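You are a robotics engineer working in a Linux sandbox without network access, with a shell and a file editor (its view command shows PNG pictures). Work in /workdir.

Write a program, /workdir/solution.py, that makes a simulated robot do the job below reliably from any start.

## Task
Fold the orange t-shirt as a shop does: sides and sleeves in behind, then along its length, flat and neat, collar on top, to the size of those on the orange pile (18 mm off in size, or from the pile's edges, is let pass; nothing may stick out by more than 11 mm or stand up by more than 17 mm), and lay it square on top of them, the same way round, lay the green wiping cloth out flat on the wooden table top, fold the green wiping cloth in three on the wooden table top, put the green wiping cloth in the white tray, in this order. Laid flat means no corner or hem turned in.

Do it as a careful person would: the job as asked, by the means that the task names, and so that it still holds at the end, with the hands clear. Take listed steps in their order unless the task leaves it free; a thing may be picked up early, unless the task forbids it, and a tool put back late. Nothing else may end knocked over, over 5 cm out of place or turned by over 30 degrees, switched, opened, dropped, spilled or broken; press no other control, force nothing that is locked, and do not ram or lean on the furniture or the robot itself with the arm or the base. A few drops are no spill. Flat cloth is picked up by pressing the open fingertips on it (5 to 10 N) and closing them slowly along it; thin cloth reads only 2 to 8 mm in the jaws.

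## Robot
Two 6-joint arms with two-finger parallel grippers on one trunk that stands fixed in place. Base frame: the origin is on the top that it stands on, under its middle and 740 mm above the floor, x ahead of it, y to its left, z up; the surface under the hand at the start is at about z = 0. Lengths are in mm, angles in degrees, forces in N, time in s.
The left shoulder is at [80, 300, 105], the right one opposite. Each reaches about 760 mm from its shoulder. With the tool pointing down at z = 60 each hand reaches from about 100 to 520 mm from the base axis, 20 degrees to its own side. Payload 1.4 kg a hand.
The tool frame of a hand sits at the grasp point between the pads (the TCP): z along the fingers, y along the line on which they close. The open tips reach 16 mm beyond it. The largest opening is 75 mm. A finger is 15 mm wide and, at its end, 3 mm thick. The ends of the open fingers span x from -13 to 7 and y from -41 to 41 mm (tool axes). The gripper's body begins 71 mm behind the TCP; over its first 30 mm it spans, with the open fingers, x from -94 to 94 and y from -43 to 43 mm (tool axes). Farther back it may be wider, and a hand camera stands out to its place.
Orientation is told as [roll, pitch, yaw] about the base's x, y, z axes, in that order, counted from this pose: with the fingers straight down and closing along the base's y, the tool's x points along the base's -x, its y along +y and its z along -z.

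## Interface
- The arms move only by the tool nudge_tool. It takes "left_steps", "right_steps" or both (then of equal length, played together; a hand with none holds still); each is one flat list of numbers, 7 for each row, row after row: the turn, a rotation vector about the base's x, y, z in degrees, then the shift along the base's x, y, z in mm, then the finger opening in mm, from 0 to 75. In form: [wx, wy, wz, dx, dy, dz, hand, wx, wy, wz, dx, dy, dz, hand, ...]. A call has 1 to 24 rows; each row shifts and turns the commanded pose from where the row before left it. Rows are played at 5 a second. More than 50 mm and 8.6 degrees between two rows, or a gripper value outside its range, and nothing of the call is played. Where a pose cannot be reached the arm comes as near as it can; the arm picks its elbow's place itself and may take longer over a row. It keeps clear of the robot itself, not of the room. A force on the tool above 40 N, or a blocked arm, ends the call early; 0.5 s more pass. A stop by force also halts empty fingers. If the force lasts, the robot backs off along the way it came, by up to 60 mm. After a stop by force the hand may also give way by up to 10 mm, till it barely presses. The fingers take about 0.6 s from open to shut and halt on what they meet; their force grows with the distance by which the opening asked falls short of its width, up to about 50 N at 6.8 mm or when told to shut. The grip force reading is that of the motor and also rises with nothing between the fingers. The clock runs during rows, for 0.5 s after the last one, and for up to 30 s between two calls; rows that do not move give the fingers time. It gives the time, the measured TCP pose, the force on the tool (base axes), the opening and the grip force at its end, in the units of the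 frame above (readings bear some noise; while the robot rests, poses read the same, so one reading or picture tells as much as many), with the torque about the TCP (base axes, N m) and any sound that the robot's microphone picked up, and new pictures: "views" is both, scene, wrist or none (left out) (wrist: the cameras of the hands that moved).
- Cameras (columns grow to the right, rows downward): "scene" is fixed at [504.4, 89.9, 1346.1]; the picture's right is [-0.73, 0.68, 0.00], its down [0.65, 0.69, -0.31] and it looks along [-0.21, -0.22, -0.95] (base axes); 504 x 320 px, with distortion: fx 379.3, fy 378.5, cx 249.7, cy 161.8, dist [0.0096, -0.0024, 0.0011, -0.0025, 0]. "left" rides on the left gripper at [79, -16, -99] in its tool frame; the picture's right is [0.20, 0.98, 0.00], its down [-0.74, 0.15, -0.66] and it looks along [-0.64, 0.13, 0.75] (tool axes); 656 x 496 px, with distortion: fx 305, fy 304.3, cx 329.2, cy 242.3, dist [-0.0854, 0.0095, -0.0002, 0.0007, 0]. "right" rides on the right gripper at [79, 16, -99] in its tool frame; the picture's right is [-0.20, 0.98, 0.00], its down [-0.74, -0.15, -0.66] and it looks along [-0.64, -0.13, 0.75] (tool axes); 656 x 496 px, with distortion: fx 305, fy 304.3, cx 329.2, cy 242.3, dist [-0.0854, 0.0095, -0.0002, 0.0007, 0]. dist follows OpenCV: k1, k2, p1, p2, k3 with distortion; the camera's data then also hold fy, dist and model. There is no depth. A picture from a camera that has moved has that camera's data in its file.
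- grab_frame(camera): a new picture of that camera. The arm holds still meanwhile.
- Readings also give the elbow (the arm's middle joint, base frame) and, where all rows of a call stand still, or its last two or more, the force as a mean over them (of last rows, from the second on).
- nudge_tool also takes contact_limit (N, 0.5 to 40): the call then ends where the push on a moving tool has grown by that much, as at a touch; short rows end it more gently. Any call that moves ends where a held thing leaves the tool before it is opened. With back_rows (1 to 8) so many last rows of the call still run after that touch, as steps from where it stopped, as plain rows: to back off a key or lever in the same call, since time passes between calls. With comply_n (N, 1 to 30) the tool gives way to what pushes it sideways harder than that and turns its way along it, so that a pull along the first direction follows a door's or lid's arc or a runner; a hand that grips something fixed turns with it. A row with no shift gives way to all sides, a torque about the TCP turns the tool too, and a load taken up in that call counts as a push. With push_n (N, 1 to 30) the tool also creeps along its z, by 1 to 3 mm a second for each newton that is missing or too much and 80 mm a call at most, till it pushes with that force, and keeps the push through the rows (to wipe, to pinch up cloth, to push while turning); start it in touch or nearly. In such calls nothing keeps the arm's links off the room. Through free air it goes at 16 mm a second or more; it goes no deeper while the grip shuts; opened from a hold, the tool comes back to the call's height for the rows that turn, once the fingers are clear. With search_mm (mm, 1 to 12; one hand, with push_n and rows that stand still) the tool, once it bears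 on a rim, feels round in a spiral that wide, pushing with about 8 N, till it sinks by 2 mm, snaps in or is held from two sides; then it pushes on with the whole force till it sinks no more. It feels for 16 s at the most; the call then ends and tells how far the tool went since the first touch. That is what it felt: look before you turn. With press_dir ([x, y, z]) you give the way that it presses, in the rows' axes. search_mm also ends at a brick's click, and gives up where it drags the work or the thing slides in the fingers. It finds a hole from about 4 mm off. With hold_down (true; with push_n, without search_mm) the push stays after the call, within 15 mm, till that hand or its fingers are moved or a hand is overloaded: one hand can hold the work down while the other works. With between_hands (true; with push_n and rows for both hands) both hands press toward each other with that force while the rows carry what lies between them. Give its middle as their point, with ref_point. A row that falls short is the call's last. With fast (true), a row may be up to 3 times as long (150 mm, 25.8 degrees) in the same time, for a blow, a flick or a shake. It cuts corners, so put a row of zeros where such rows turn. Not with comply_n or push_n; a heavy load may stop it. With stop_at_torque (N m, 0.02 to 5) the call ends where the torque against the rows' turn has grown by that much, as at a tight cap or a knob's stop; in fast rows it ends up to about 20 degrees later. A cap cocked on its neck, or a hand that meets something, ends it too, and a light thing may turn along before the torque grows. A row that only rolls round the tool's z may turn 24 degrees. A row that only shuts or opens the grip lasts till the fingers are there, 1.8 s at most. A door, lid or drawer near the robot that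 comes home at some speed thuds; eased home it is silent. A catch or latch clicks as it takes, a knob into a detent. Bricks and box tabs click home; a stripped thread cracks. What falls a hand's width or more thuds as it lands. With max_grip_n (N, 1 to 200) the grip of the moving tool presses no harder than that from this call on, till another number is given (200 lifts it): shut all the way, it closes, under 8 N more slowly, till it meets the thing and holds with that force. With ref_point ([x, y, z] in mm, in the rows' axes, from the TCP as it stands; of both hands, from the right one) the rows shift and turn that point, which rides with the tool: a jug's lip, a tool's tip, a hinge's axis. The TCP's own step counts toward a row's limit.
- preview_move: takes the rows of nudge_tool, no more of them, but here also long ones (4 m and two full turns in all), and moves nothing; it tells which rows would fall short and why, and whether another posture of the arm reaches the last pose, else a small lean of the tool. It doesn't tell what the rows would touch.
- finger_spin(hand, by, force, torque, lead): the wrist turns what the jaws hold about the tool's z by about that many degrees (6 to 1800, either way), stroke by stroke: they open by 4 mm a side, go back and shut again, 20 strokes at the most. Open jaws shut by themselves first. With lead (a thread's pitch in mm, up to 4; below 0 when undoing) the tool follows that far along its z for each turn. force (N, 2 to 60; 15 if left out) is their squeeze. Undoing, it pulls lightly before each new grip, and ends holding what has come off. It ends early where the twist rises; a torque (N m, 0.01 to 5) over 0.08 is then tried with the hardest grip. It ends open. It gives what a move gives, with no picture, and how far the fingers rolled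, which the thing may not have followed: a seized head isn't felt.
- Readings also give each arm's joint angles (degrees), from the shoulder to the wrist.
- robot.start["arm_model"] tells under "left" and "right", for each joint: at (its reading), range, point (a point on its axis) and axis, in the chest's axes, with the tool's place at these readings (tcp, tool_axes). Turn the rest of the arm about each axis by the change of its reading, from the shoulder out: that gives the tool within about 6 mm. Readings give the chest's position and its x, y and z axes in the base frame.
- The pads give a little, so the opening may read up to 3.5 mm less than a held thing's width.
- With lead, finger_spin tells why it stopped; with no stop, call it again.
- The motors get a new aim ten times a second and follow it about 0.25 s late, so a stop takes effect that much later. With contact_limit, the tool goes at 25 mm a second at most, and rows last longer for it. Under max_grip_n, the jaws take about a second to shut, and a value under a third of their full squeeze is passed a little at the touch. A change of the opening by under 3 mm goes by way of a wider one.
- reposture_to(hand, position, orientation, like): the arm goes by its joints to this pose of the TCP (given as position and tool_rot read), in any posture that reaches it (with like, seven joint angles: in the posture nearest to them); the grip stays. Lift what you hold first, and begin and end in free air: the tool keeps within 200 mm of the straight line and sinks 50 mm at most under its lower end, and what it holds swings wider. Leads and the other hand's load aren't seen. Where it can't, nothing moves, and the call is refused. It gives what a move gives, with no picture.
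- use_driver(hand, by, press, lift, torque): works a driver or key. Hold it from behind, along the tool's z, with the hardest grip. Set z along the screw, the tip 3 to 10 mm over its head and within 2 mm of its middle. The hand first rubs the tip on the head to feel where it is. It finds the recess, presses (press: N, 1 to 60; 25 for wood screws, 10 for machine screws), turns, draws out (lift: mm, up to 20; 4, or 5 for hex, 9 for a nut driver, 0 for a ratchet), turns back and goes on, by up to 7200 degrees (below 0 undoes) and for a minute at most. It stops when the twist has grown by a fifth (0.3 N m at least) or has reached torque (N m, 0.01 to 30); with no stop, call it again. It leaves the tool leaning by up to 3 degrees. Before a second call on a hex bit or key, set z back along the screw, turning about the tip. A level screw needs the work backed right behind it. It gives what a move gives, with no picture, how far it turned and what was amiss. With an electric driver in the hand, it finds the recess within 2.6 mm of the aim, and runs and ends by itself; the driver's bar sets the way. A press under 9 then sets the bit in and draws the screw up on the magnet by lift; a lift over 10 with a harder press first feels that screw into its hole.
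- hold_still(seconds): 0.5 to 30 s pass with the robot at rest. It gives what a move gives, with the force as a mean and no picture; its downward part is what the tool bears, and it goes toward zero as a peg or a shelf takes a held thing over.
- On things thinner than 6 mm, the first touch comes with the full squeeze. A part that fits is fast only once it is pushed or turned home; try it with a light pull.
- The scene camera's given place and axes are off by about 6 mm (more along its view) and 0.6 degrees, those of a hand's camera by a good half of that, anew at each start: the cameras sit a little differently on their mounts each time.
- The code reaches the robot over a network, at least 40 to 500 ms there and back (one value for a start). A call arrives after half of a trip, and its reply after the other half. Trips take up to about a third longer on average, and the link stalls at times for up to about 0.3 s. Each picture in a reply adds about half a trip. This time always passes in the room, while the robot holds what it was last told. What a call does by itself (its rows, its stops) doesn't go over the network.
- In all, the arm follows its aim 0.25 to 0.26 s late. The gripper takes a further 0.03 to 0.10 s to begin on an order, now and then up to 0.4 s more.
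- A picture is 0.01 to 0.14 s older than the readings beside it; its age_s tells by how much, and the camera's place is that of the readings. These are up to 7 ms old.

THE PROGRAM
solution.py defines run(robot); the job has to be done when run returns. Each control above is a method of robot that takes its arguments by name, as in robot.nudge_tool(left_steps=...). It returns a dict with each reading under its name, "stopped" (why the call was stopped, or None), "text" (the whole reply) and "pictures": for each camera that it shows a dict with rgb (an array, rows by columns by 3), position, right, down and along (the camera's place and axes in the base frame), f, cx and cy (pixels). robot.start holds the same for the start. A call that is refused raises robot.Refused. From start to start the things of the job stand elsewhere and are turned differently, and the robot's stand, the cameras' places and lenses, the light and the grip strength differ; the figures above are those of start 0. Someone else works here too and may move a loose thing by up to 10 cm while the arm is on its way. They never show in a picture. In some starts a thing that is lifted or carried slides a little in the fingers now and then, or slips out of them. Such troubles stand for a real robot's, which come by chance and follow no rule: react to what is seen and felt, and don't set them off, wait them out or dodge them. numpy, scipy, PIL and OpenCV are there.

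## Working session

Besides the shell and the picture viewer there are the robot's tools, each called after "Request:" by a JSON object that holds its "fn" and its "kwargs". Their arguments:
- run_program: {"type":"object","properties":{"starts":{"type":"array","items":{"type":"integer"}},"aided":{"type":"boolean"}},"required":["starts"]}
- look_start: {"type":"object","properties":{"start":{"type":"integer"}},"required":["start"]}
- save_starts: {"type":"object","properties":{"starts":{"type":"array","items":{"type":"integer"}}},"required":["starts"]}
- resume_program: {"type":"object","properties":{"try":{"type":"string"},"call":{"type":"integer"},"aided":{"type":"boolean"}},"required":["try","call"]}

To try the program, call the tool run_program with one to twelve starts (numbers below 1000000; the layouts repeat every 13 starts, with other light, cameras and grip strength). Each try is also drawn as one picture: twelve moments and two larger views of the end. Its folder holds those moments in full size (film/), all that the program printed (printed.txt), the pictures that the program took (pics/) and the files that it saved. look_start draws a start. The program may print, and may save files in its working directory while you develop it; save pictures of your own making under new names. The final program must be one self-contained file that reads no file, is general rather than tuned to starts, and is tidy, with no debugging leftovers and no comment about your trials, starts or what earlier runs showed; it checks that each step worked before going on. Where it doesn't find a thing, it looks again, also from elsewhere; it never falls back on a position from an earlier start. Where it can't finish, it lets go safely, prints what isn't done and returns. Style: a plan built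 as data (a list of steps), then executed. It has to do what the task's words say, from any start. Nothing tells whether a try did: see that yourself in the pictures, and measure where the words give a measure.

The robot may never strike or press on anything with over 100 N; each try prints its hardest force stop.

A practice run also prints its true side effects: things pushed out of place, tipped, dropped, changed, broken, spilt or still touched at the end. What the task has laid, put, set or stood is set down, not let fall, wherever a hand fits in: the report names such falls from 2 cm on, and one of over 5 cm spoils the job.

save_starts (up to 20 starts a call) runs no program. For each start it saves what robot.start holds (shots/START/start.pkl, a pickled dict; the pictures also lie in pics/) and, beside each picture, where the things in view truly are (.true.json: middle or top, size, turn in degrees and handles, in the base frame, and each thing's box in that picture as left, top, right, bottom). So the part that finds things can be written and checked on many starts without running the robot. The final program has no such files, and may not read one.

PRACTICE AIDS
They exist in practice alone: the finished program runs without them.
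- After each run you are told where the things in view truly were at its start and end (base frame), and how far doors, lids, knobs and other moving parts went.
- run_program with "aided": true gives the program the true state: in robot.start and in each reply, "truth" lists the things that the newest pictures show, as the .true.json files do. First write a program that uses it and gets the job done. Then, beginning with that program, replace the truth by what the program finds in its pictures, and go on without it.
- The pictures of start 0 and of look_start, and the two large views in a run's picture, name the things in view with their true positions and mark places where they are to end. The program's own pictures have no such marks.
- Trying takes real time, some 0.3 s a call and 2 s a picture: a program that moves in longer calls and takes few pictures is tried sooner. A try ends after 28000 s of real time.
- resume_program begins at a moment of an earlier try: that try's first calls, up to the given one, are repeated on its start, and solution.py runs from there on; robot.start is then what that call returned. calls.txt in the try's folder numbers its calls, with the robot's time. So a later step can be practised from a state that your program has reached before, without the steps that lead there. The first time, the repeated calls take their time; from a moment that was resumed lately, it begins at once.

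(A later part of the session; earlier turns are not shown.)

```bash
cd /workdir; cat src/f_shirt.py
```

```text
# --------------------------------------------------------------- the shirt

PILE_OUTLINE = ((122, 88), (100, 96), (50, 103), (-10, 107), (-75, 108), (-102, 98), (-120, 84))
PILE_TOP, PACKET_THICKNESS = 41.0, 24.0
STRIP_Z, PACKET_Z = 7.0, 10.0
HALF_WIDTH = 97.0
CUFF = Touch(outside=12, thickness=3, scoop=10)
SHOULDER = Touch(outside=10, thickness=6, scoop=15, force=5)
PACKET = Touch(outside=12, thickness=14, scoop=28, lead=2, least=4.2)


class Job:
    """What is known so far about the things on the table."""

    def __init__(self):
        self.pile = Block("orange", PILE_OUTLINE, 6.0, 33.0)
        self.shirt_at = self.axis = self.green_at = self.tray = None
        self.stacked, self.smoothings, self.lays = False, 0, []

    @property
    def mat(self):
        """Where the green cloth is laid out: slanting to the left as far as the pile leaves room for the left hand."""
        heading = np.interp(self.pile.pose[1], (90, 160), (3, 12))
        return Frame([285, -278] + 165 * along(heading), heading)


def find_shirt(rig, job, level):
    """The shirt's patch on the table map; the pile is found along with it."""
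    pile = job.pile

    def shirt_in(picture):
        eye = picture.position
        above = eye[:2] + (TABLE.points().reshape(-1, 2) - eye[:2]) * (eye[2] - pile.level) / (eye[2] - level)
        clear = pile.pose is None or pile.distance(above, eye, pile.pose).reshape(TABLE.shape) > 5
        found = picture.patches("orange", level, 100000 if job.shirt_at is None else 30000, clear)
        near = [patch for patch in found if job.shirt_at is None or np.linalg.norm(patch.centre - job.shirt_at) < 200]
        return near[0] if near else None

    def pile_in(picture):
        inside = picture.mapped(picture.score["orange"] > 0, pile.level) & (shirt.field > 12)
        before = pile.pose
        if pile.search(inside, picture.mapped(picture.wood, pile.level) & ~inside, np.arange(-42, 43, 3)) < 0.25:
            pile.pose = before
            return None
        align(pile, [Sighting(picture, "orange")])
        return pile

    shirt = seek(rig, shirt_in, "the shirt")
    job.shirt_at = shirt.centre
    rig.obstacles[seek(rig, pile_in, "the pile")] = PILE_TOP
    return shirt


def find_axis(rig, job, sign):
    """The shirt, and its axis: from its symmetry while it is spread, later from its folded left edge if that has moved."""
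    shirt = find_shirt(rig, job, CLOTH_Z)
    axis, misfit = shirt_frame(shirt) if sign > 0 else (job.axis, 0)
    if sign < 0:
        top = axis.local(shirt.outline)[:, 0].min()
        offset, slope = fit_line([(u, side_of(shirt, axis, top + u, 1) - HALF_WIDTH - 4) for u in np.linspace(70, 440, 12)])
        if max(abs(top), abs(offset), abs(offset + 480 * slope)) > 22:
            axis = Frame(axis.place(top, offset), axis.heading + math.degrees(slope))
    if job.axis is None or misfit < 3.5 and (sign < 0 or cuff_of(shirt, axis, sign)):
        job.axis = axis
    return shirt, job.axis


def side_is_in(rig, job, sign):
    shirt, axis = find_axis(rig, job, sign)
    log("side", sign, axis.origin, round(axis.heading, 1), profile(shirt, axis))  #dev
    return (axis.local(shirt.outline)[:, 1] * sign).max() < HALF_WIDTH + 26


def fold_edge(rig, line, sign):
    """Offset and slope of a side fold's edge from its line, outward; None if the arm hides too much of it."""
    picture = rig.look("scene")
    local = line.local(picture.on_level(picture.edge_pixels("orange")[0], STRIP_Z)) * [1, sign]
    local = local[(local[:, 0] > 60) & (local[:, 0] < 470) & (np.abs(local[:, 1] - 8) < 38)]
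    if len(local) < 18 or np.ptp(local[:, 0]) < 160:
        return None
    offset, slope = fit_line(local)
    return offset + 2, slope


def fold_side(rig, job, sign, drop):
    """Takes a sleeve by its cuff, or else what sticks out most, and lays it over in a low arc, which draws the side along."""
    (shirt, axis), side, short = find_axis(rig, job, sign), "right", 18.0
    cuff, normal = cuff_of(shirt, axis, sign), axis.heading + 90 * sign
    edge = np.mean(cuff, axis=0) if cuff else shirt.outermost(normal)
    if cuff:
        normal = heading_of(cuff[1] - cuff[0]) + 90 * sign
    grip = Grip(edge, normal, 28, wrap(normal + 90, 180), CUFF)
    pinch(rig, shirt, {side: grip})

    line = Frame(axis.place(0, sign * HALF_WIDTH), axis.heading)
    u, v = line.local(grip.jaws)
    start, z = grip.pose.tip[:2], grip.pose.tip[2]
    end, inward = rig.offsets.to_arm(side, line.place(u, -sign * max(sign * v - short, 20))), -sign * line.axes[1]
    heading = wrap(2 * line.heading - grip.heading)

    def pose(xy, height, share=1.0):
        tool = tool_axes(grip.heading + wrap(heading - grip.heading) * share, 0, sign * 25 * min(1, 1.5 * share))
        return rig.tilted(side, xy, z + height, tool, 0)

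    carry(rig, {side: [pose(start + (end - start) * ease(t), 10 + (drop - 3) * t + 0.38 * abs(v) * math.sin(math.pi * t), ease(t))
                       for t in np.linspace(0.1, 1, 10)]})
    for gain in (0.8, 1.0):
        edge = fold_edge(rig, line, sign)
        log("fold edge", edge)  #dev
        if edge is None:
            end = end + inward * short * (gain < 1)
            break
        offset, slope = edge
        end = end + inward * np.clip(2 * gain * (offset + slope * u), -4, 45) - line.axes[0] * np.clip(1.6 * slope * abs(v), -20, 20)
        carry(rig, {side: [pose(end, drop + 7 * (gain < 1))]}, speed=80)
    rig.move({side: [pose(end, drop)]}, speed=80)
    let_go(rig, {side: heading - 90 * sign}, 20, 55)


def find_strip(rig, job):
    """The shirt with both sides in, its length and its width. The job's axis then runs from its collar to its hem."""
    strip = find_shirt(rig, job, STRIP_Z)
    frame, length, width = box_frame(strip, job.axis.heading)
    check(length > 420 and width < 2 * HALF_WIDTH + 45, "the shirt does not lie in a strip")
    job.axis = Frame(frame.place(-length / 2, 0), frame.heading)
    return strip, length, width


def strip_reach(rig, axis, length, width):
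    """How near a strip's shoulder lies to the right arm, and how far its hem from the left one."""
    return (np.linalg.norm(axis.place(42, -width / 2 + 10) - rig.arms["right"].base[:2]),
            np.linalg.norm(axis.place(length - 45, width / 2 - 10) - rig.arms["left"].base[:2]))


def strip_in_reach(rig, job):
    strip, length, width = find_strip(rig, job)
    near, far = strip_reach(rig, job.axis, length, width)
    log("strip", job.axis.origin, round(job.axis.heading, 1), round(length), round(width), "near", round(near), "far", round(far), profile(strip, job.axis))  #dev
    return near > 187 and far < 690


def swing_strip(rig, job):
    """Slides the hem end of the strip to the left, as far as the pile lets it, till both hands reach both of its ends."""
    _, length, width = find_strip(rig, job)
    pivot, pile = job.axis.place(0.15 * length, 0), job.pile
    for heading in np.arange(0, 24.0):
        goal = Frame(pivot - 0.15 * length * along(heading), heading)
        while strip_reach(rig, goal, length, width)[0] < 208:
            goal = Frame(goal.place(3, 0), heading)
        edge = np.array([goal.place(u, width / 2) for u in np.linspace(0, length, 12)])
        if pile.distance(edge, at_height(pile.pose, 1000), pile.pose).min() < 45 or strip_reach(rig, goal, length, width)[1] < 645:
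            break
    start, end = (frame.place(0.75 * length, width / 2 - 25) for frame in (job.axis, goal))
    heading, way = rig.arms["right"].outward((start + end) / 2), end - start + 11 * unit(end - start)
    slide(rig, "right", [(start + way * t, heading + (goal.heading - job.axis.heading) * t) for t in np.linspace(0, 1, 6)], 120)
    job.shirt_at = goal.place(length / 2, 0)


def hem_ahead(rig, side, frame, u, v):
    """How far beyond u a hand's camera sees the hem, by that hand's own readings; 0 if it does not see it."""
    sighting = sight(rig, side, "orange")
    local = (frame.local(sighting.cast(STRIP_Z)[0] - sighting.shift) - [u, v]) * [1, HANDED[side]]
    near = local[(local[:, 0] > -38) & (local[:, 0] < 110) & (local[:, 1] > -80) & (local[:, 1] < 8), 0]
    return float(np.median(near)) if len(near) >= 25 else 0.0


def fold_length(rig, job, crease=14, spin=75.0, bite=20, beyond=2.0, back=30, wider=4.0, release=(30, 30)):
    """Both hands take the shoulders and lay them on the hem."""
    strip, length, _ = find_strip(rig, job)
    frame = job.axis
    grips = {side: CornerGrip(strip, frame, 0, side, back, bite, SHOULDER._replace(lead=2.0 * (side == "left"))) for side in SIDES}
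    for grip in grips.values():
        grip.view, grip.within = np.zeros(2), 260.0
    pinch(rig, strip, grips)
    local = {side: frame.local(grip.jaws) for side, grip in grips.items()}
    middle = (side_of(strip, frame, length - 40, 1) - side_of(strip, frame, length - 40, -1)) / 2
    log("jaws", local, middle)  #dev
    hems = {side: rig.offsets.to_arm(side, frame.place(length, middle / 2 + local[side][1] + sign * wider)) for side, sign in HANDED.items()}

    def pose(side, t, lower=0.0):
        start, end = grips[side].pose.tip, hems[side] + (beyond - local[side][0]) * frame.axes[0]
        z = start[2] + 10 + 16 * t + 80 * max(math.sin(math.pi * t), 0) ** 0.7 - lower
        lean = 30 * min(1, 4 * t) * (1 if side == "right" else min(1, 2.5 * (1 - t) * (not lower)))
        tool = held_tool(side, frame.heading, HANDED[side] * spin * min(1, 2 * t), lean)
        return rig.tilted(side, start[:2] + (end - start[:2]) * ease(t), z, tool, 0)

    carry(rig, {side: [pose(side, t) for t in np.linspace(0, 0.74, 11)[1:]] + [pose(side, 0.83, 22)] * 2 for side in SIDES}, speed=190)
    for limit in (24, 18):
        gaps = {side: hem_ahead(rig, side, frame, *frame.local(hems[side])) for side in SIDES}
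        log("hem", gaps)  #dev
        for side, gap in gaps.items():
            hems[side] += np.clip(0.9 * gap, -limit, limit) * frame.axes[0]
        if max(map(abs, gaps.values())) < limit:
            break
        carry(rig, {side: [pose(side, 0.83, 22)] * 2 for side in SIDES}, speed=120)
    carry(rig, {side: [pose(side, 0.95, 4), pose(side, 1)] for side in SIDES}, speed=120)
    settle(rig, {side: pose(side, 1) for side in SIDES}, frame.heading)
    let_go(rig, {"left": frame.heading, "right": frame.heading - 45}, *release)
    [wrist(rig, s, "landed") for s in SIDES]  #dev
    job.shirt_at = frame.place(0.75 * length, 0)
    if crease:
        press_fold(rig, job, crease)


def find_packet(rig, job):
    """The shirt folded in half, its middle with the heading from fold to collar, its length and its width."""
    packet = find_shirt(rig, job, PACKET_Z).hull()
    frame, length, width = box_frame(packet, job.axis.heading)
    log("packet", frame.origin, round(frame.heading, 1), round(length), round(width), round(packet.area / length / width, 2))  #dev
    check(abs(length - job.pile.length) < 45 and abs(width - job.pile.width) < 40, "the shirt is not folded to the pile's size")
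    return packet, frame, length, width


def press_fold(rig, job, force):
    """Creases the corners of the packet's fold, where it bulges most."""
    _, frame, length, _ = find_packet(rig, job)
    spots = [rig.offsets.to_arm("right", frame.place(u - length / 2, v)) for u, v in ((42, -76), (18, -74), (18, 74), (42, 76))]
    pat(rig, "right", [rig.tilted("right", xy, 6 + rig.contact("right", xy), tool_axes(frame.heading), 20) for xy in spots], force)


def is_halved(rig, job):
    return bool(find_packet(rig, job))


def is_turned(rig, job):
    return abs(wrap(find_packet(rig, job)[1].heading - 190)) < 28


def turn_round(rig, job, inside=28, final=384.0):
    """Presses on the packet's fold and tows it through a half circle, so that its collar end comes to face the robot."""
    (_, frame, length, _), radius = find_packet(rig, job), 170.0
    first = 180 + wrap(frame.heading - 90) + 90
    axle, goal = frame.place(inside + radius - length / 2, 0), np.array([378.0, min(-205.0, job.pile.pose[1] - 340)])
    course = heading_of(goal - axle) % 360
    if first > 240 or np.linalg.norm(goal - axle) < 60:
        course = first
    stations = [(axle, a) for a in np.linspace(first, course, 3)]
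    stations += [(axle + (goal - axle) * t, course) for t in np.linspace(0.2, 1, 5)]
    stations += [(goal, a) for a in np.linspace(course, final, 14)[1:]]
    try:
        slide(rig, "right", [(centre + radius * along(a), a - 268) for centre, a in stations], 200)
    finally:
        hand = rig.read("right")
        job.axis = Frame(hand.tip[:2], heading_of(hand.tool[:, 1]) - 10)
        job.shirt_at = job.axis.place(90, 0)


def stack(rig, job, skews=(20, -45), back=40, depth=28, drag=26, drop=14, tension=6, release=(30, 25), pats=0, touch=PACKET):
    """Both hands lift the packet by its shoulders and hem, and draw it out on the pile."""
    packet, frame, length, width = find_packet(rig, job)
    frame = Frame(frame.origin, frame.heading + 180)
    berth = Berth(job.pile, PILE_TOP, PILE_TOP + PACKET_THICKNESS / 2, (-16, -5))
    berth.survey(rig, -81, {"left": 100, "right": -75})
    grips = {side: CornerGrip(packet, frame, -length / 2, side, back, depth / math.cos(math.radians(skew)), touch, skew)
             for side, skew in zip(SIDES, skews)}
    pinch(rig, packet, grips, False)
    tools = {side: turn(UP, -frame.heading) @ grip.pose.tool for side, grip in grips.items()}
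    hand_over(rig, grips, frame, length, berth, drag, drop, tools, tension)
    let_go(rig, {side: grip.normal - frame.heading + job.pile.frame.heading for side, grip in grips.items()}, *release)
    job.stacked, rig.obstacles[job.pile] = True, PILE_TOP + 40
    rig.park({"right": -40})
    snap(rig, "stacked")  #dev
    if pats:
        rig.obstacles[job.pile] = PILE_TOP + 20
        for spots in ([(108, 78), (108, -70)], [(-68, -74), (-68, 84)]):
            pat(rig, "left", [berth.pose(rig, "left", u, v, 8, tool_axes(0)).shifted(0, 20) for u, v in spots], pats)
            snap(rig, "patted")  #dev
        rig.obstacles[job.pile] = PILE_TOP + 40
    inspect_pile(rig, job)  #dev


def is_stacked(rig, job):
    """Whether the shirt was laid on the pile, and nothing orange lies beside that."""
    if not job.stacked:
        return False
    pile = Block("orange", PILE_OUTLINE, 6.0, PILE_TOP + 0.7 * PACKET_THICKNESS)

    def spread(picture):
        found = [patch for patch in picture.patches("orange", pile.level, 3000) if np.linalg.norm(patch.centre - job.pile.pose[:2]) < 600]
        return max((pile.distance(patch.outline, picture.position, job.pile.pose).max() for patch in found), default=None)

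    beyond = seek(rig, spread, "the pile")
    log("beyond the pile", round(beyond))  #dev
    return beyond < 40
```

```bash
cd /workdir; cat src/g_green.py
```

```text
# --------------------------------------------------------- the green cloth

CLOTH_LONG, CLOTH_SHORT = 378.0, 247.0
CLOTH_AREA = CLOTH_LONG * CLOTH_SHORT
TRAY_OUTLINE = ((90, 155), (-90, 155))
TRAY_RIM = 25.0
THIN = Touch(outside=10, thickness=2, scoop=8, force=7, lead=1.5, least=1.4)
THIRDS = Touch(outside=12, thickness=4.5, scoop=14, force=6, lead=2.5, least=2.0)
G.update(margin=30.0, drop=12.0, opening=24.0, slide=25.0, roll=35.0, pitch=38.0, speed=260.0, thirds=THIRDS, tray_drag=0)
G.update(radius=26, side=8, allow=3, arc=0.85, fold_drop=14, out=(180, 0), home=(90, 12), fold_open=24, fold_slide=30, fade=0, splay=25, fold_margin=30)


class Tip:
    """A convex point of an outline, and the heading in which it points."""

    def __init__(self, patch, xy, normal=None):
        behind = patch.points[np.linalg.norm(patch.points - xy, axis=1) < 55].mean(axis=0)
        self.xy, self.normal = xy, heading_of(xy - behind) if normal is None else normal


def tips_of(patch):
    """The tips of an outline with their angles."""
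    ring = ndimage.gaussian_filter1d(patch.outline, 1.2, axis=0, mode="wrap")
    back, ahead = np.roll(ring, 10, axis=0) - ring, np.roll(ring, -10, axis=0) - ring
    cosines = (back * ahead).sum(axis=1) / np.linalg.norm(back, axis=1) / np.linalg.norm(ahead, axis=1)
    angles = np.where(patch.distance(ring + (back + ahead) / 2) < 0, np.degrees(np.arccos(np.clip(cosines, -1, 1))), 180)
    sharpest = (angles < 145) & (angles == ndimage.minimum_filter1d(angles, 25, mode="wrap"))
    return [(Tip(patch, xy), angle) for xy, angle in zip(ring[sharpest], angles[sharpest])]


def hem_across(picture, cloth, start, heading):
    """How clearly a thin dark line runs over the cloth, from near `start` and about along `heading`."""
    shade, best = np.log(cv2.GaussianBlur(picture.rgb[..., 1].astype(np.float32), (0, 0), 0.6) + 6), 0.0
    local = np.stack(np.meshgrid(np.arange(18, 110, 2.0), np.arange(-20, 21, 1.5)), axis=-1)
    for swing in range(-20, 21, 2):
        xy = (start + local @ Frame(start, heading + swing).axes).reshape(-1, 2)
        pixels = picture.project(np.column_stack([xy, np.full(len(xy), CLOTH_Z)]))
        strips = ndimage.uniform_filter1d(ndimage.map_coordinates(shade, pixels.T[::-1], order=1).reshape(local.shape[:2]), 7, axis=1)
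        inside = cloth.distance(xy).reshape(strips.shape) < -5
        dips = (np.minimum(strips[:-8], strips[8:]) - strips[4:-4]) * (inside[:-8] & inside[8:])
        best = max(best, np.percentile(dips, 40, axis=1).max())
    return best


def green_in(picture):
    found = picture.patches("green", CLOTH_Z, 4000)
    return found[0] if found else None


def find_green(rig, job):
    """Looks at the green cloth with the right arm swung away from it."""
    def parking():
        return PARKED_AHEAD if job.green_at is None or job.green_at[1] < -470 else PARKED

    for _ in range(2):
        used = parking()
        cloth = seek(rig, green_in, "the green cloth", used)
        job.green_at = cloth.centre
        if parking() is used:
            break
    return cloth


def tip_grips(rig, side, cloth, tip, layers=1, line=None, least_lean=0):
    """The pinches on a tip that the arm can make, as (cost, grip, the arm's skeleton), cheapest first.

    `line` is the heading from the right hand to the left one; pinches that close across it are preferred.
    """
    arm, found = rig.arms[side], []
    radial, touch = arm.outward(tip.xy), THIN._replace(thickness=THIN.thickness + 1.5 * (layers - 1))
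    if side == "left" and np.linalg.norm(tip.xy - rig.arms["right"].base[:2]) < 150:
        return found
    for heading in radial + np.arange(-110.0, 111, 10):
        skew = wrap(heading + 90 - tip.normal, 180)
        grip = TipGrip(cloth, tip.xy, tip.normal, tip.normal + skew, heading, touch, G["margin"])
        if grip.edge is None:
            break
        grip.least_lean = least_lean
        jaws = rig.offsets.to_arm(side, grip.jaws)
        if np.linalg.norm(jaws - arm.base[:2]) < 140 + 50 * max(math.cos(math.radians(heading - radial)), 0):
            continue
        (lean, _), room = pinching_tilt(rig, side, grip)
        if room > 5:
            cost = 0.6 * abs(skew) if line is None else 0.3 * abs(skew) + 0.6 * min(abs(wrap(heading - line - 180)), 110)
            cost += 0.7 * lean + 0.6 * max(abs(skew) - 50, 0) + 0.05 * abs(heading - radial)
            found.append((cost, grip, rig.skeleton(side, Pose(at_height(jaws, 20), tool_axes(heading, lean)))))
    return sorted(found, key=lambda choice: choice[0])


def pair_grips(choices):
    """The cheapest of both hands' choices that keep the arms apart; None if there are none."""
    for left, right in sorted(((a, b) for a in choices["left"] for b in choices["right"]), key=lambda pair: pair[0][0] + pair[1][0]):
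        if spatial.distance.cdist(left[2], right[2]).min() > 121:
            return {"left": left[1], "right": right[1]}
    return None


def end_corners(cloth, heading, way=1):
    """Each hand's corner at the near end or, with way -1, at the far one."""
    normals = {side: heading + sign * (90 + 45 * way) for side, sign in HANDED.items()}
    return {side: Tip(cloth, cloth.outermost(normal), normal) for side, normal in normals.items()}


def bluntness(cloth, heading):
    """How much cloth lies just behind its outermost point toward a heading; a whole corner gives 1."""
    reach = cloth.points @ along(heading)
    return np.count_nonzero(reach > reach.max() - 25) * cloth.grid.cell ** 2 / 920


def edge_grips(rig, cloth, tips):
    """A pinch on each hand's tip; None if the arms cannot make them."""
    line = heading_of(tips["left"].xy - tips["right"].xy)
    return pair_grips({side: tip_grips(rig, side, cloth, tip, 1 + (bluntness(cloth, tip.normal) > 1.6), line) for side, tip in tips.items()})


class Pair:
    """Both hands, holding the ends of an edge that they turn square to `heading`, if one is given.

    They lean forward, and inward by the angle `inward` from that. The hands in `across` turn till they stand at the angle given
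    there to that heading, or half a turn from it; the others keep their angle to the edge.
    """

    def __init__(self, rig, grips, inward, across, heading=None):
        self.starts = {side: rig.aim[side] for side in SIDES}
        left, right = (self.starts[side].tip[:2] for side in SIDES)
        self.rig, self.inward, self.heading = rig, inward, heading_of(left - right) - 90 if heading is None else heading
        self.centre, self.width = (left + right) / 2, np.linalg.norm(left - right)
        self.slant, self.turns = wrap(heading_of(left - right) - 90 - self.heading), {}
        for side, grip in grips.items():
            radial, relative = rig.arms[side].outward(self.starts[side].tip), wrap(grip.heading - self.heading - self.slant)
            first, angle = radial + wrap(grip.heading - radial), across.get(side, relative)
            spins = [wrap(angle + half - relative) - self.slant for half in (0, 180)[:1 + (side in across)]]
            self.turns[side] = first, min(spins, key=lambda spin: abs(spin + self.slant) + 2 * max(abs(first + spin + 25 * (side == "left")) - 96, 0))
        log("lay", "slant", round(self.slant), "width", round(self.width), {s: np.round(t) for s, t in self.turns.items()})  #dev

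    def poses(self, centre, z, width, pitch, share=1.0):
        """The hands' poses when they have made that share of their turn."""
        frame, goals = Frame(centre, self.heading + self.slant * (1 - share)), {}
        for side, sign in HANDED.items():
            xy, arm, (heading, spin) = frame.place(0, sign * width / 2), self.rig.arms[side], self.turns[side]
            heading = np.clip(heading + spin * share, arm.outward(xy) - 102, arm.outward(xy) + 102)
            room = max(np.linalg.norm(xy - arm.base[:2]) - 130, 0) / 3.5
            toward = frame.heading - self.inward * sign
            if self.inward < 30 and side == "left":
                room = max(xy[0] - 190, 35) / 2.5
            elif self.inward < 30:
                toward = min(toward, arm.outward(xy) + 28)
            goal = Pose(at_height(xy, z), pitched(tool_axes(heading), toward, min(pitch, room)), 0)
            goals[side] = self.rig.tilted(side, xy, z, self.starts[side].toward(goal, min(1.8 * share, 1)).tool, 0)
        return goals

    def follow(self, rows, speed):
        carry(self.rig, {side: [row[side] for row in rows] for side in SIDES}, speed=speed)


def lay_by_two(rig, mat, grips, way, across):
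    """Lifts the cloth between both hands, draws it taut and lays it along the mat: away from the robot or, with way -1, toward it.

    A wide hold is laid at a slant, which keeps the left arm off its near corners.
    Gives the width of the hold.
    """
    pair = Pair(rig, grips, 20 if way > 0 else 35, dict.fromkeys(across, -90), mat.heading)
    width, pitch = np.clip(pair.width - 12, min(pair.width + 6, 175), 385), G["pitch"] if way > 0 else G["roll"]
    log("way", way, "across", list(across))  #dev

    def course(width):
        """How far the cloth hangs down from hands that far apart; where they hang it up, and where they begin and end to lay it."""
        wide = np.clip((width - 250) / 40, 0, 1)
        depth = CLOTH_LONG + (CLOTH_SHORT - CLOTH_LONG) * wide - 22
        far = Frame(mat.place(depth - 158 + 25 * wide, 110 + 25 * wide), mat.heading + 13 * wide)
        stations = (45 - depth, -depth - 65 + 25 * wide, 0) if way > 0 else (45 - depth, 33, -depth - 22)
        return depth, *(rig.offsets.to_arm("right", far.place(u, -width / 2)) for u in stations)

    depth, aloft, _, _ = course(width)
    pair.follow([pair.poses(pair.centre + (aloft - pair.centre) * ease(t), 25 + depth * min(1, 1.4 * t) ** 0.8, width, pitch * t, ease(t))
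                 for t in np.linspace(0, 1, 9)[1:]], 320)
    for _ in range(12):
        width += 16
        pair.follow([pair.poses(course(width)[1], depth + 25, width, pitch)], 150)
        reached = np.linalg.norm(rig.read("left").tip - rig.read("right").tip)
        log("taut", round(width), round(reached))  #dev
        if width - reached > 19 or reached > 370:
            break
    width = min(width, reached + 8)
    depth, aloft, first, last = course(width)
    pair.heading = heading_of(way * (last - first))
    pair.follow([pair.poses(aloft, depth + 25, width - 8, pitch)] * 2 + [pair.poses(first, depth + 25, width, pitch)] * 2, 320)
    heights = np.interp(np.linspace(0, 1, 11), (0, 0.3, 1), (depth + 20, depth - 45, G["drop"] + rig.contact("left", last)))
    pair.follow([pair.poses(first + (last - first) * t, z, width, pitch * (1 - G["fade"] * (way > 0) * t * t)) for t, z in zip(np.linspace(0, 1, 11), heights)], G["speed"])
    snap(rig, "laid") if SEE else None; [wrist(rig, s, "glaid") for s in SIDES if SEE and way < 0]  #dev
    grips["left"].heading = sum(pair.turns["left"])
    return width


def free_corner(picture, cloth, held, other):
    """The corner to take next, of a cloth that was laid from a wide hold at these two points.

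    Laid from a diagonal, it lies doubled and shows two tips. Only the upper one opens it; its hem runs on over the lower layer.
    """
    line, spread = Frame(held, heading_of(other - held)), cloth.area / CLOTH_AREA
    check(spread > 0.3, "the green cloth is twisted")
    if spread > (0.61 if np.linalg.norm(other - held) > 350 else 0.54):
        return Tip(cloth, cloth.outermost(line.heading - 135), line.heading - 135)
    bays = [bay for bay in cloth.bays() if bay[0] > 12 and line.local(bay[2])[:, 1].max() < -70]
    if not bays:
        xy = cloth.outermost(line.heading - 90)
        check(line.local(xy)[1] < -90, "the green cloth shows no free corner")
        return Tip(cloth, xy)
    _, notch, tips = max(bays, key=lambda bay: bay[0])
    log("hems", [(line.local(xy).round().tolist(), round(1000 * hem_across(picture, cloth, notch, heading_of(notch - xy)))) for xy in tips])  #dev
    return Tip(cloth, max(tips, key=lambda xy: hem_across(picture, cloth, notch, heading_of(notch - xy)) - 2e-5 * line.local(xy)[0]))


def next_corner(rig, mat):
    """The right hand lets go of a wide hold and takes a free corner next to that in the left hand, leaning as far as it must."""
    held, other = (rig.read(side).tip[:2] + rig.offsets.at(side, rig.read(side).tip)[0] for side in SIDES)
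    let_go(rig, {"right": mat.heading - 50}, G["opening"], G["slide"])
    rig.park({"right": PARKED["right"]})
    carry(rig, {"left": [rig.tilted("left", rig.aim["left"].tip[:2], rig.aim["left"].tip[2], tool_axes(-35), 0)]})
    picture = rig.look("scene")
    cloth = green_in(picture)
    check(cloth is not None, "the green cloth is not in sight")
    log("next", held, round(cloth.area / CLOTH_AREA, 2), other)  #dev
    tip = free_corner(picture, cloth, held, other)
    for lean in (0, 15, 24, 33):
        grips = pair_grips({"left": [(0, None, rig.skeleton("left", rig.aim["left"]))],
                            "right": tip_grips(rig, "right", cloth, tip, 1, heading_of(held - tip.xy), lean)})
        if grips:
            log("took", tip.xy.round().tolist(), lean)  #dev
            pinch(rig, cloth, {"right": grips["right"]}, False)
            return grips["right"]
    raise Setback("the green cloth's free corner is out of reach")


def lay_out(rig, mat, grips, way, across):
    """Lays the cloth from both grips, and again from the next corner as long as the hold is a wide one."""
    for again in (True, True, True, False):
        if lay_by_two(rig, mat, grips, way, across) < 275 or not again:
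            break
        grips["right"], way, across = next_corner(rig, mat), 1, ["right"]
    let_go(rig, {side: mat.heading + sign * (50 if way > 0 else 150) for side, sign in HANDED.items()}, G["opening"], G["slide"])


def trail(rig, grip):
    """The right hand hangs the cloth from its grip and trails it over the table. Gives the cloth, its tail end and their length."""
    length = math.hypot(CLOTH_LONG, CLOTH_SHORT)
    first, last = np.array([325.0, 20.0]), np.array([285.0, -560.0])
    carry(rig, {"right": [rig.pose("right", grip.pose.tip[:2], 120, grip.heading, 0)]}, speed=300)
    stop = rig.travel({"right": rig.pose("right", (grip.pose.tip[:2] + [420, -220]) / 2, length - 60, None, 0)})
    stop = stop or rig.travel({"right": rig.pose("right", first, length, None, 0)})
    check(stop is None, stop)
    carry(rig, {"right": [rig.pose("right", first + (last - first) * t, 16 + (length - 16) * (1 - t) ** 1.1, None, 0)
                          for t in np.linspace(0, 1, 9)[1:]]}, speed=320)
    grip.heading = rig.arms["right"].outward(last)
    grip.normal = grip.heading - 90
    kite = green_in(rig.look("scene"))
    check(kite is not None, "the trailed cloth is not in sight")
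    head = rig.read("right").tip[:2] + rig.offsets.at("right", last)[0]
    end = kite.outline[np.argmax(np.linalg.norm(kite.outline - head, axis=1))]
    log("tail", end, round(np.linalg.norm(end - head)))  #dev
    return kite, Tip(kite, end), np.linalg.norm(end - head)


def take_middle(rig, side, cloth, tray):
    """Takes a cloth where it is farthest from its own edges and from the tray's rim."""
    from_rim = np.abs((np.abs(tray.frame.local(cloth.points)) - [tray.length / 2, tray.width / 2]).max(axis=1)) if tray else 999
    middle = cloth.points[np.argmax(np.minimum(-cloth.distance(cloth.points), from_rim - 35))]
    heading = rig.arms[side].outward(middle)
    grip = MiddleGrip(middle + 22 * along(heading + 90), heading + 90, 44, heading, THIN)
    pinch(rig, cloth, {side: grip}, False)
    return grip


def take_heap(rig, cloth):
    """The right hand takes the sharpest tip of a heap, or else its middle."""
    choices = [(angle - 0.25 * np.linalg.norm(tip.xy - cloth.centre) + 0.1 * cost, grip) for tip, angle in tips_of(cloth)
               if tip.xy[1] > -700 for cost, grip, _ in tip_grips(rig, "right", cloth, tip, 3)[:1]]
    if choices:
        grip = min(choices, key=lambda choice: choice[0])[1]
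        close_on(rig, cloth, {"right": grip}, False)
        if rig.read("right").opening > THIN.least:
            return grip
        let_go(rig, {"right": grip.normal}, 22, 8)
    return take_middle(rig, "right", cloth, None)


def open_up(rig, job, cloth):
    """Lays a heap out from two opposite corners, so that it shows its other two.

    The tail of the trailed cloth is a corner; trailed from there, its tail is the opposite corner.
    """
    grip = take_heap(rig, cloth)
    for enough in (385, 360, 330, 0):
        kite, tail, length = trail(rig, grip)
        side = "left" if length > enough and tip_grips(rig, "left", kite, tail, 2) else "right"
        options = tip_grips(rig, side, kite, tail, 2)
        check(options, "the green cloth's tail is out of reach")
        if side == "right":
            let_go(rig, {"right": -90})
            grip = options[0][1]
        pinch(rig, kite, {side: options[0][1]}, False)
        if side == "left":
            return lay_out(rig, job.mat, {"left": options[0][1], "right": grip}, 1, [])
    raise Setback("the left hand cannot reach the green cloth's tail")


def lay_flat(rig, job):
    """Hangs the cloth from its near corners and draws it out on the mat; one that does not open that way is opened up anew.

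    Laid away from the robot, its near corners come out whole; laid toward the robot from these, all of them do.
    """
    cloth = find_green(rig, job)
    if cloth.centre[1] > -20:
        take_middle(rig, "left", cloth, job.tray)
        return put_down(rig)
    spread, corners = cloth.area / CLOTH_AREA, end_corners(cloth, job.mat.heading)
    span, blunt = np.linalg.norm(corners["left"].xy - corners["right"].xy), max(bluntness(cloth, tip.normal) for tip in corners.values())
    grips = spread > min(0.42 + 0.12 * len(job.lays), 0.8) and span > 120 and len(job.lays) < 9 and edge_grips(rig, cloth, corners)
    log("green", cloth.centre, round(spread, 2), [t.xy.round().tolist() for t in corners.values()], round(span), round(blunt, 2), job.lays, bool(grips))  #dev
    job.green_at = job.mat.origin
    if not grips:
        job.lays = []
        return open_up(rig, job, cloth)
    whole = abs(span - CLOTH_SHORT + 9) < 18 and blunt < 1.44
    usable = spread > 0.85 and abs(span - CLOTH_SHORT + 9) < 36 and job.lays[-2:] == [1, 1]
    way = -1 if spread > 0.75 and (whole or usable) and job.lays[-1:] != [-1] else 1
    job.lays, job.smoothings = job.lays + [way], job.smoothings + (way < 0)
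    pinch(rig, cloth, grips, False)
    lay_out(rig, job.mat, grips, way, SIDES)


def lies_as_oblong(rig, job, share, slack):
    """The cloth's frame if it lies along the mat with whole corners, its full width and a share of its length; else None."""
    cloth = find_green(rig, job)
    frame, length, width = box_frame(cloth, job.mat.heading)
    gap = cloth.distance([frame.place(u * length / 2, v * width / 2) for u in (-1, 1) for v in (-1, 1)]).max()
    blunt = max(bluntness(cloth, frame.heading + corner) for corner in (45, 135, 225, 315))
    flaws = (abs(length * CLOTH_SHORT / width - CLOTH_LONG * share) + 3, abs(width - CLOTH_SHORT), gap - 8, 25 * (blunt - 1),
             250 * (1 - cloth.area / length / width))
    log("oblong", round(share, 2), slack, job.mat.local(frame.origin), round(frame.heading), round(length), round(width), np.array(flaws))  #dev
    return frame if max(flaws) < slack else None


def lies_spread(rig, job, slack=26):
    """Whether the cloth lies open on the mat, where both hands can fold it."""
    frame = lies_as_oblong(rig, job, 1, slack)
    return (frame is not None and abs(frame.heading - job.mat.heading) < 8 + slack
            and np.all(np.abs(job.mat.local(frame.origin) - [-15, 15]) < np.array([26, 42]) + slack))


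def lies_flat(rig, job):
    return lies_spread(rig, job, np.interp(job.smoothings, (1, 5), (12, 20)))


def lies_folded(rig, job, share):
    return lies_as_oblong(rig, job, share, 30) is not None


def folded_in_reach(rig, job, share):
    """Whether the left hand reaches the folded cloth's far end, and the right hand its near end."""
    frame = lies_as_oblong(rig, job, share, 30)
    if frame is None:
        return False
    left, right = (np.linalg.norm(frame.place(sign * (share * CLOTH_LONG / 2 - 35), 100 * sign) - rig.arms[side].base[:2]) for side, sign in HANDED.items())
    log("reach", round(left), round(right))  #dev
    return left < 605 and right > 188


def fold_over(rig, job, way, share):
    """Both hands turn a share of the cloth's length over: its near end away from the robot or, with way -1, its far end toward it."""
    cloth = find_green(rig, job)
    frame, length, _ = box_frame(cloth, job.mat.heading)
    G["margin"], kept = G["fold_margin"], G["margin"]  #dev
    grips = edge_grips(rig, cloth, end_corners(cloth, frame.heading, way))
    G["margin"] = kept  #dev
    check(grips, "the green cloth's corners are out of reach")
    pinch(rig, cloth, grips, False)
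    inward, pitch = G["out"] if way > 0 else G["home"]
    landing = rig.offsets.to_arm("left", frame.place(way * ((2 * share - 0.5) * length - 36), 105))
    angle = min((-90, -60, -45, -30), key=lambda angle: round(rig.tilted("left", landing, 20, tool_axes(frame.heading + angle)).tip[2]))
    pair = Pair(rig, grips, inward, {"left": angle, "right": -90})
    radii = {side: (share - 0.5) * length - way * frame.local(grip.jaws)[0] - G["allow"] for side, grip in grips.items()}
    radius, ahead = np.mean(list(radii.values())), way * frame.axes[0]
    log("radii", {s: round(r) for s, r in radii.items()})  #dev

    def poses(t):
        centre = pair.centre + 2 * radius * ease(t) * ahead
        z = 8 + (G["fold_drop"] - 8) * t + G["arc"] * radius * math.sin(math.pi * t)
        return {side: pose.shifted(at_height(2 * (radii[side] - radius) * ease(t) * ahead, rig.contact(side, pose.tip)))
                for side, pose in pair.poses(centre, z, pair.width + 8 * min(3 * t, 1), pitch * t, ease(t)).items()}

    pair.follow([poses(t) for t in np.linspace(0, 1, 11)[1:]], 150)
    settle(rig, poses(1), frame.heading, True)
    [wrist(rig, s, "flaid") for s in SIDES]  #dev
    let_go(rig, {side: heading_of(ahead) + G["splay"] * way * sign for side, sign in HANDED.items()}, G["fold_open"], G["fold_slide"])
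    [wrist(rig, s, "ffreed") for s in SIDES]  #dev


def draw_near(rig, job):
    """Presses on the folded cloth and tows it to the near end of the mat."""
    frame, length, _ = box_frame(find_green(rig, job), job.mat.heading)
    way = job.mat.place(-224, 42) - frame.place(-length / 2, 0)
    start = frame.place(np.sign(way @ frame.axes[0]) * (length / 2 - 28), 0)
    slide(rig, "right", [(start + way * t, frame.heading) for t in np.linspace(0, 1, 7)], 150)


def find_tray(rig):
    """The tray, and the pictures in which it was seen; the left arm may hide a part of it in each."""
    tray, xy, pictures = Block("white", TRAY_OUTLINE, 0.0, TRAY_RIM), TABLE.points(), []
    within = (xy[..., 0] > 90) & (xy[..., 1] < 440) & (np.linalg.norm(xy - rig.arms["left"].base[:2], axis=2) < 600)

    def tray_in(picture):
        pictures.append(picture)
        white = np.any([seen.mapped((seen.score["white"] > 0) & (seen.bright > 80), 20) for seen in pictures], axis=0)
        filled = picture.mapped(picture.score["green"] > 0, 20) & (xy[..., 1] > 90)
        wood = np.any([seen.mapped(seen.wood, 20) for seen in pictures], axis=0) & ~white
        if len(pictures) < 2 or tray.search((white + 0.5 * (filled & ~white)) * within, wood, np.arange(-44, 45, 4)) < 0.35:
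            return None
        align(tray, [Sighting(seen, "white") for seen in pictures])
        return tray

    return seek(rig, tray_in, "the tray", PARKED_RIGHT), pictures


def into_tray(rig, job):
    """Both hands lift the folded cloth by its near corners and draw it out in the tray."""
    job.tray, cloth = find_tray(rig)[0], find_green(rig, job)
    frame, length, _ = box_frame(cloth, job.mat.heading)
    berth = Berth(job.tray, 4.0, TRAY_RIM + 4, (-6, -10))
    berth.survey(rig, 60, {"right": -117})
    grips = {side: CornerGrip(cloth, frame, -length / 2, side, 40, 28, G["thirds"]) for side in SIDES}
    pinch(rig, cloth, grips, False)
    hand_over(rig, grips, frame, length, berth, G["tray_drag"], 14, {"left": tool_axes(0, -20), "right": tool_axes(0)})
    let_go(rig, {side: job.tray.frame.heading + 90 * sign for side, sign in HANDED.items()}, 22, 8)
    inspect_tray(rig, job)  #dev


def is_in_tray(rig, job):
    """Whether the green cloth lies wholly inside the tray's rim, about as large as when it was folded."""
    if job.tray is None:
        return False
    tray, pictures = find_tray(rig)
    seen = [cloth for cloth in map(green_in, pictures) if cloth is not None]
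    check(seen, "the green cloth is not in sight")
    beyond = max((np.abs(tray.frame.local(cloth.outline)) - [tray.length / 2, tray.width / 2]).max() for cloth in seen)
    log("beyond the tray", round(beyond), tray.pose, [round(3 * cloth.area / CLOTH_AREA, 2) for cloth in seen])  #dev
    return beyond < 8 and max(cloth.area for cloth in seen) < 0.45 * CLOTH_AREA
```

```bash
cd /workdir; cat src/h_plan.py src/e18.py; cat /tmp/ed.py; cat tools/build.sh tools/mk.sh
```

```text
# ---------------------------------------------------------------- the plan

class Step(NamedTuple):
    """What is to be reached, how, how to see that it is, and, if the next step can undo it, how to see that it still is."""

    aim: str
    act: Callable
    done: Callable
    tries: int = 3
    kept: Callable = None


PLAN = [
    Step("fold the shirt's left side in", partial(fold_side, sign=1, drop=15), partial(side_is_in, sign=1)),
    Step("fold the shirt's right side in", partial(fold_side, sign=-1, drop=22), partial(side_is_in, sign=-1)),
    Step("bring the shirt within reach of both hands", swing_strip, strip_in_reach, 4, strip_in_reach),
    Step("fold the shirt along its length", fold_length, is_halved),
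    Step("turn the shirt the same way round as the pile", turn_round, is_turned),
    Step("lay the shirt on the pile", stack, is_stacked),
    Step("lay the green cloth out flat", lay_flat, lies_flat, 20, lies_spread),
    Step("fold the green cloth's near third in", partial(fold_over, way=1, share=1 / 3), partial(lies_folded, share=2 / 3), 5, partial(lies_folded, share=2 / 3)),
    Step("bring the green cloth's far end within reach", draw_near, partial(folded_in_reach, share=2 / 3), 6, partial(folded_in_reach, share=2 / 3)),
    Step("fold the green cloth's far third in", partial(fold_over, way=-1, share=1 / 2), partial(lies_folded, share=1 / 3), 5, partial(lies_folded, share=1 / 3)),
    Step("bring the green cloth within reach of both hands", draw_near, partial(folded_in_reach, share=1 / 3), 6, partial(folded_in_reach, share=1 / 3)),
    Step("put the green cloth in the tray", into_tray, is_in_tray, 5),
]


def holds(test, rig, job):
    try:
        return test(rig, job)
    except Setback as trouble:
        log("not done:", trouble)  #dev
        return False


def execute(plan, rig, job):
    """Works through the steps, going back to one that has come undone. Gives those that are not done."""
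    index, tries = 0, [0] * len(plan)
    while index < len(plan):
        step = plan[index]
        if holds(step.done, rig, job):
            index += 1
        elif index and plan[index - 1].kept and not holds(plan[index - 1].kept, rig, job):
            index -= 1
        elif tries[index] == step.tries:
            break
        else:
            tries[index] += 1
            log("STEP", step.aim, "call", rig.robot.n, "t", rig.reply["clock"])  #dev
            try:
                step.act(rig, job)
            except (Setback, rig.robot.Refused) as trouble:
                print(f"Setback in the step '{step.aim}': {trouble}")
                log("SETBACK", trouble)  #dev
                put_down(rig)
    return plan[index:]


def run(robot):
    rig = Rig(robot)
    left_over = execute(PLAN, rig, Job())
    put_down(rig)
    rig.park()
    print("Not done: " + "; ".join(step.aim for step in left_over) if left_over else "All steps are done.")


def run(robot):
    rig=begin(robot); n=which(robot); job=Job(); BUDGET[0]=2750
    k=[0,2,14,16,17,18,32,33,21,22,23,24].index(n) if n in [0,2,14,16,17,18,32,33,21,22,23,24] else n
    V=dict(pats=(8,12)[k%2]); C=dict(crease=(12,20)[k//2%2])
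    plan=vary(vary(PLAN,'stack',**V),'fold_length',**C); log('VARIANT',V,C)
    left=execute(plan[:6],rig,job); log('LEFT',[s.aim for s in left],'wall',round(time.time()-rig.robot.t0)); put_down(rig)
    if left and not job.stacked: return
    greens(rig,job,PLAN[6:],[dict(fade=k%2),dict(fade=1-k%2)])
def sub(path, old, new, count=1):
    s=open(path).read(); assert old in s, (path, old[:60]); open(path,'w').write(s.replace(old,new,count))
def cut(path, a, b, new):
    s=open(path).read(); i=s.index(a); j=s.index(b,i) if b else len(s); open(path,'w').write(s[:i]+new+s[j:])
c,e,f,g,h,d=('/workdir/src/'+n+'.py' for n in 'c_rig e_hand f_shirt g_green h_plan dev'.split()); m='/workdir/tools/mock.py'
#!/bin/bash
# usage: build.sh files...  (concatenates src parts into solution.py)
cd /workdir/src; cat "$@" > ../solution.py; python3 -m py_compile ../solution.py && echo built; rm -rf ../__pycache__; date
#!/bin/bash
# mk.sh starts... : build, then mock
cd /workdir; tools/build.sh a_kin.py b_cam.py c_rig.py d_see.py e_hand.py f_shirt.py g_green.py h_plan.py dev.py ${DRV:-e17.py}
cp solution.py /tmp/sol_keep.py; sed -i -E 's/lay_flat, lies_flat, [0-9]+,/lay_flat, lies_flat, 5,/' solution.py
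for s in "$@"; do timeout 280 python3 tools/mock.py $s 2>&1 | tail -5; grep -E "${PAT:-!!|SETBACK|LEFT}" /tmp/mock/log.txt | grep -v "{'lowleft': [-0-9]*}" | cut -c1-230 | head -${N:-24}; done
cp /tmp/sol_keep.py solution.py
```

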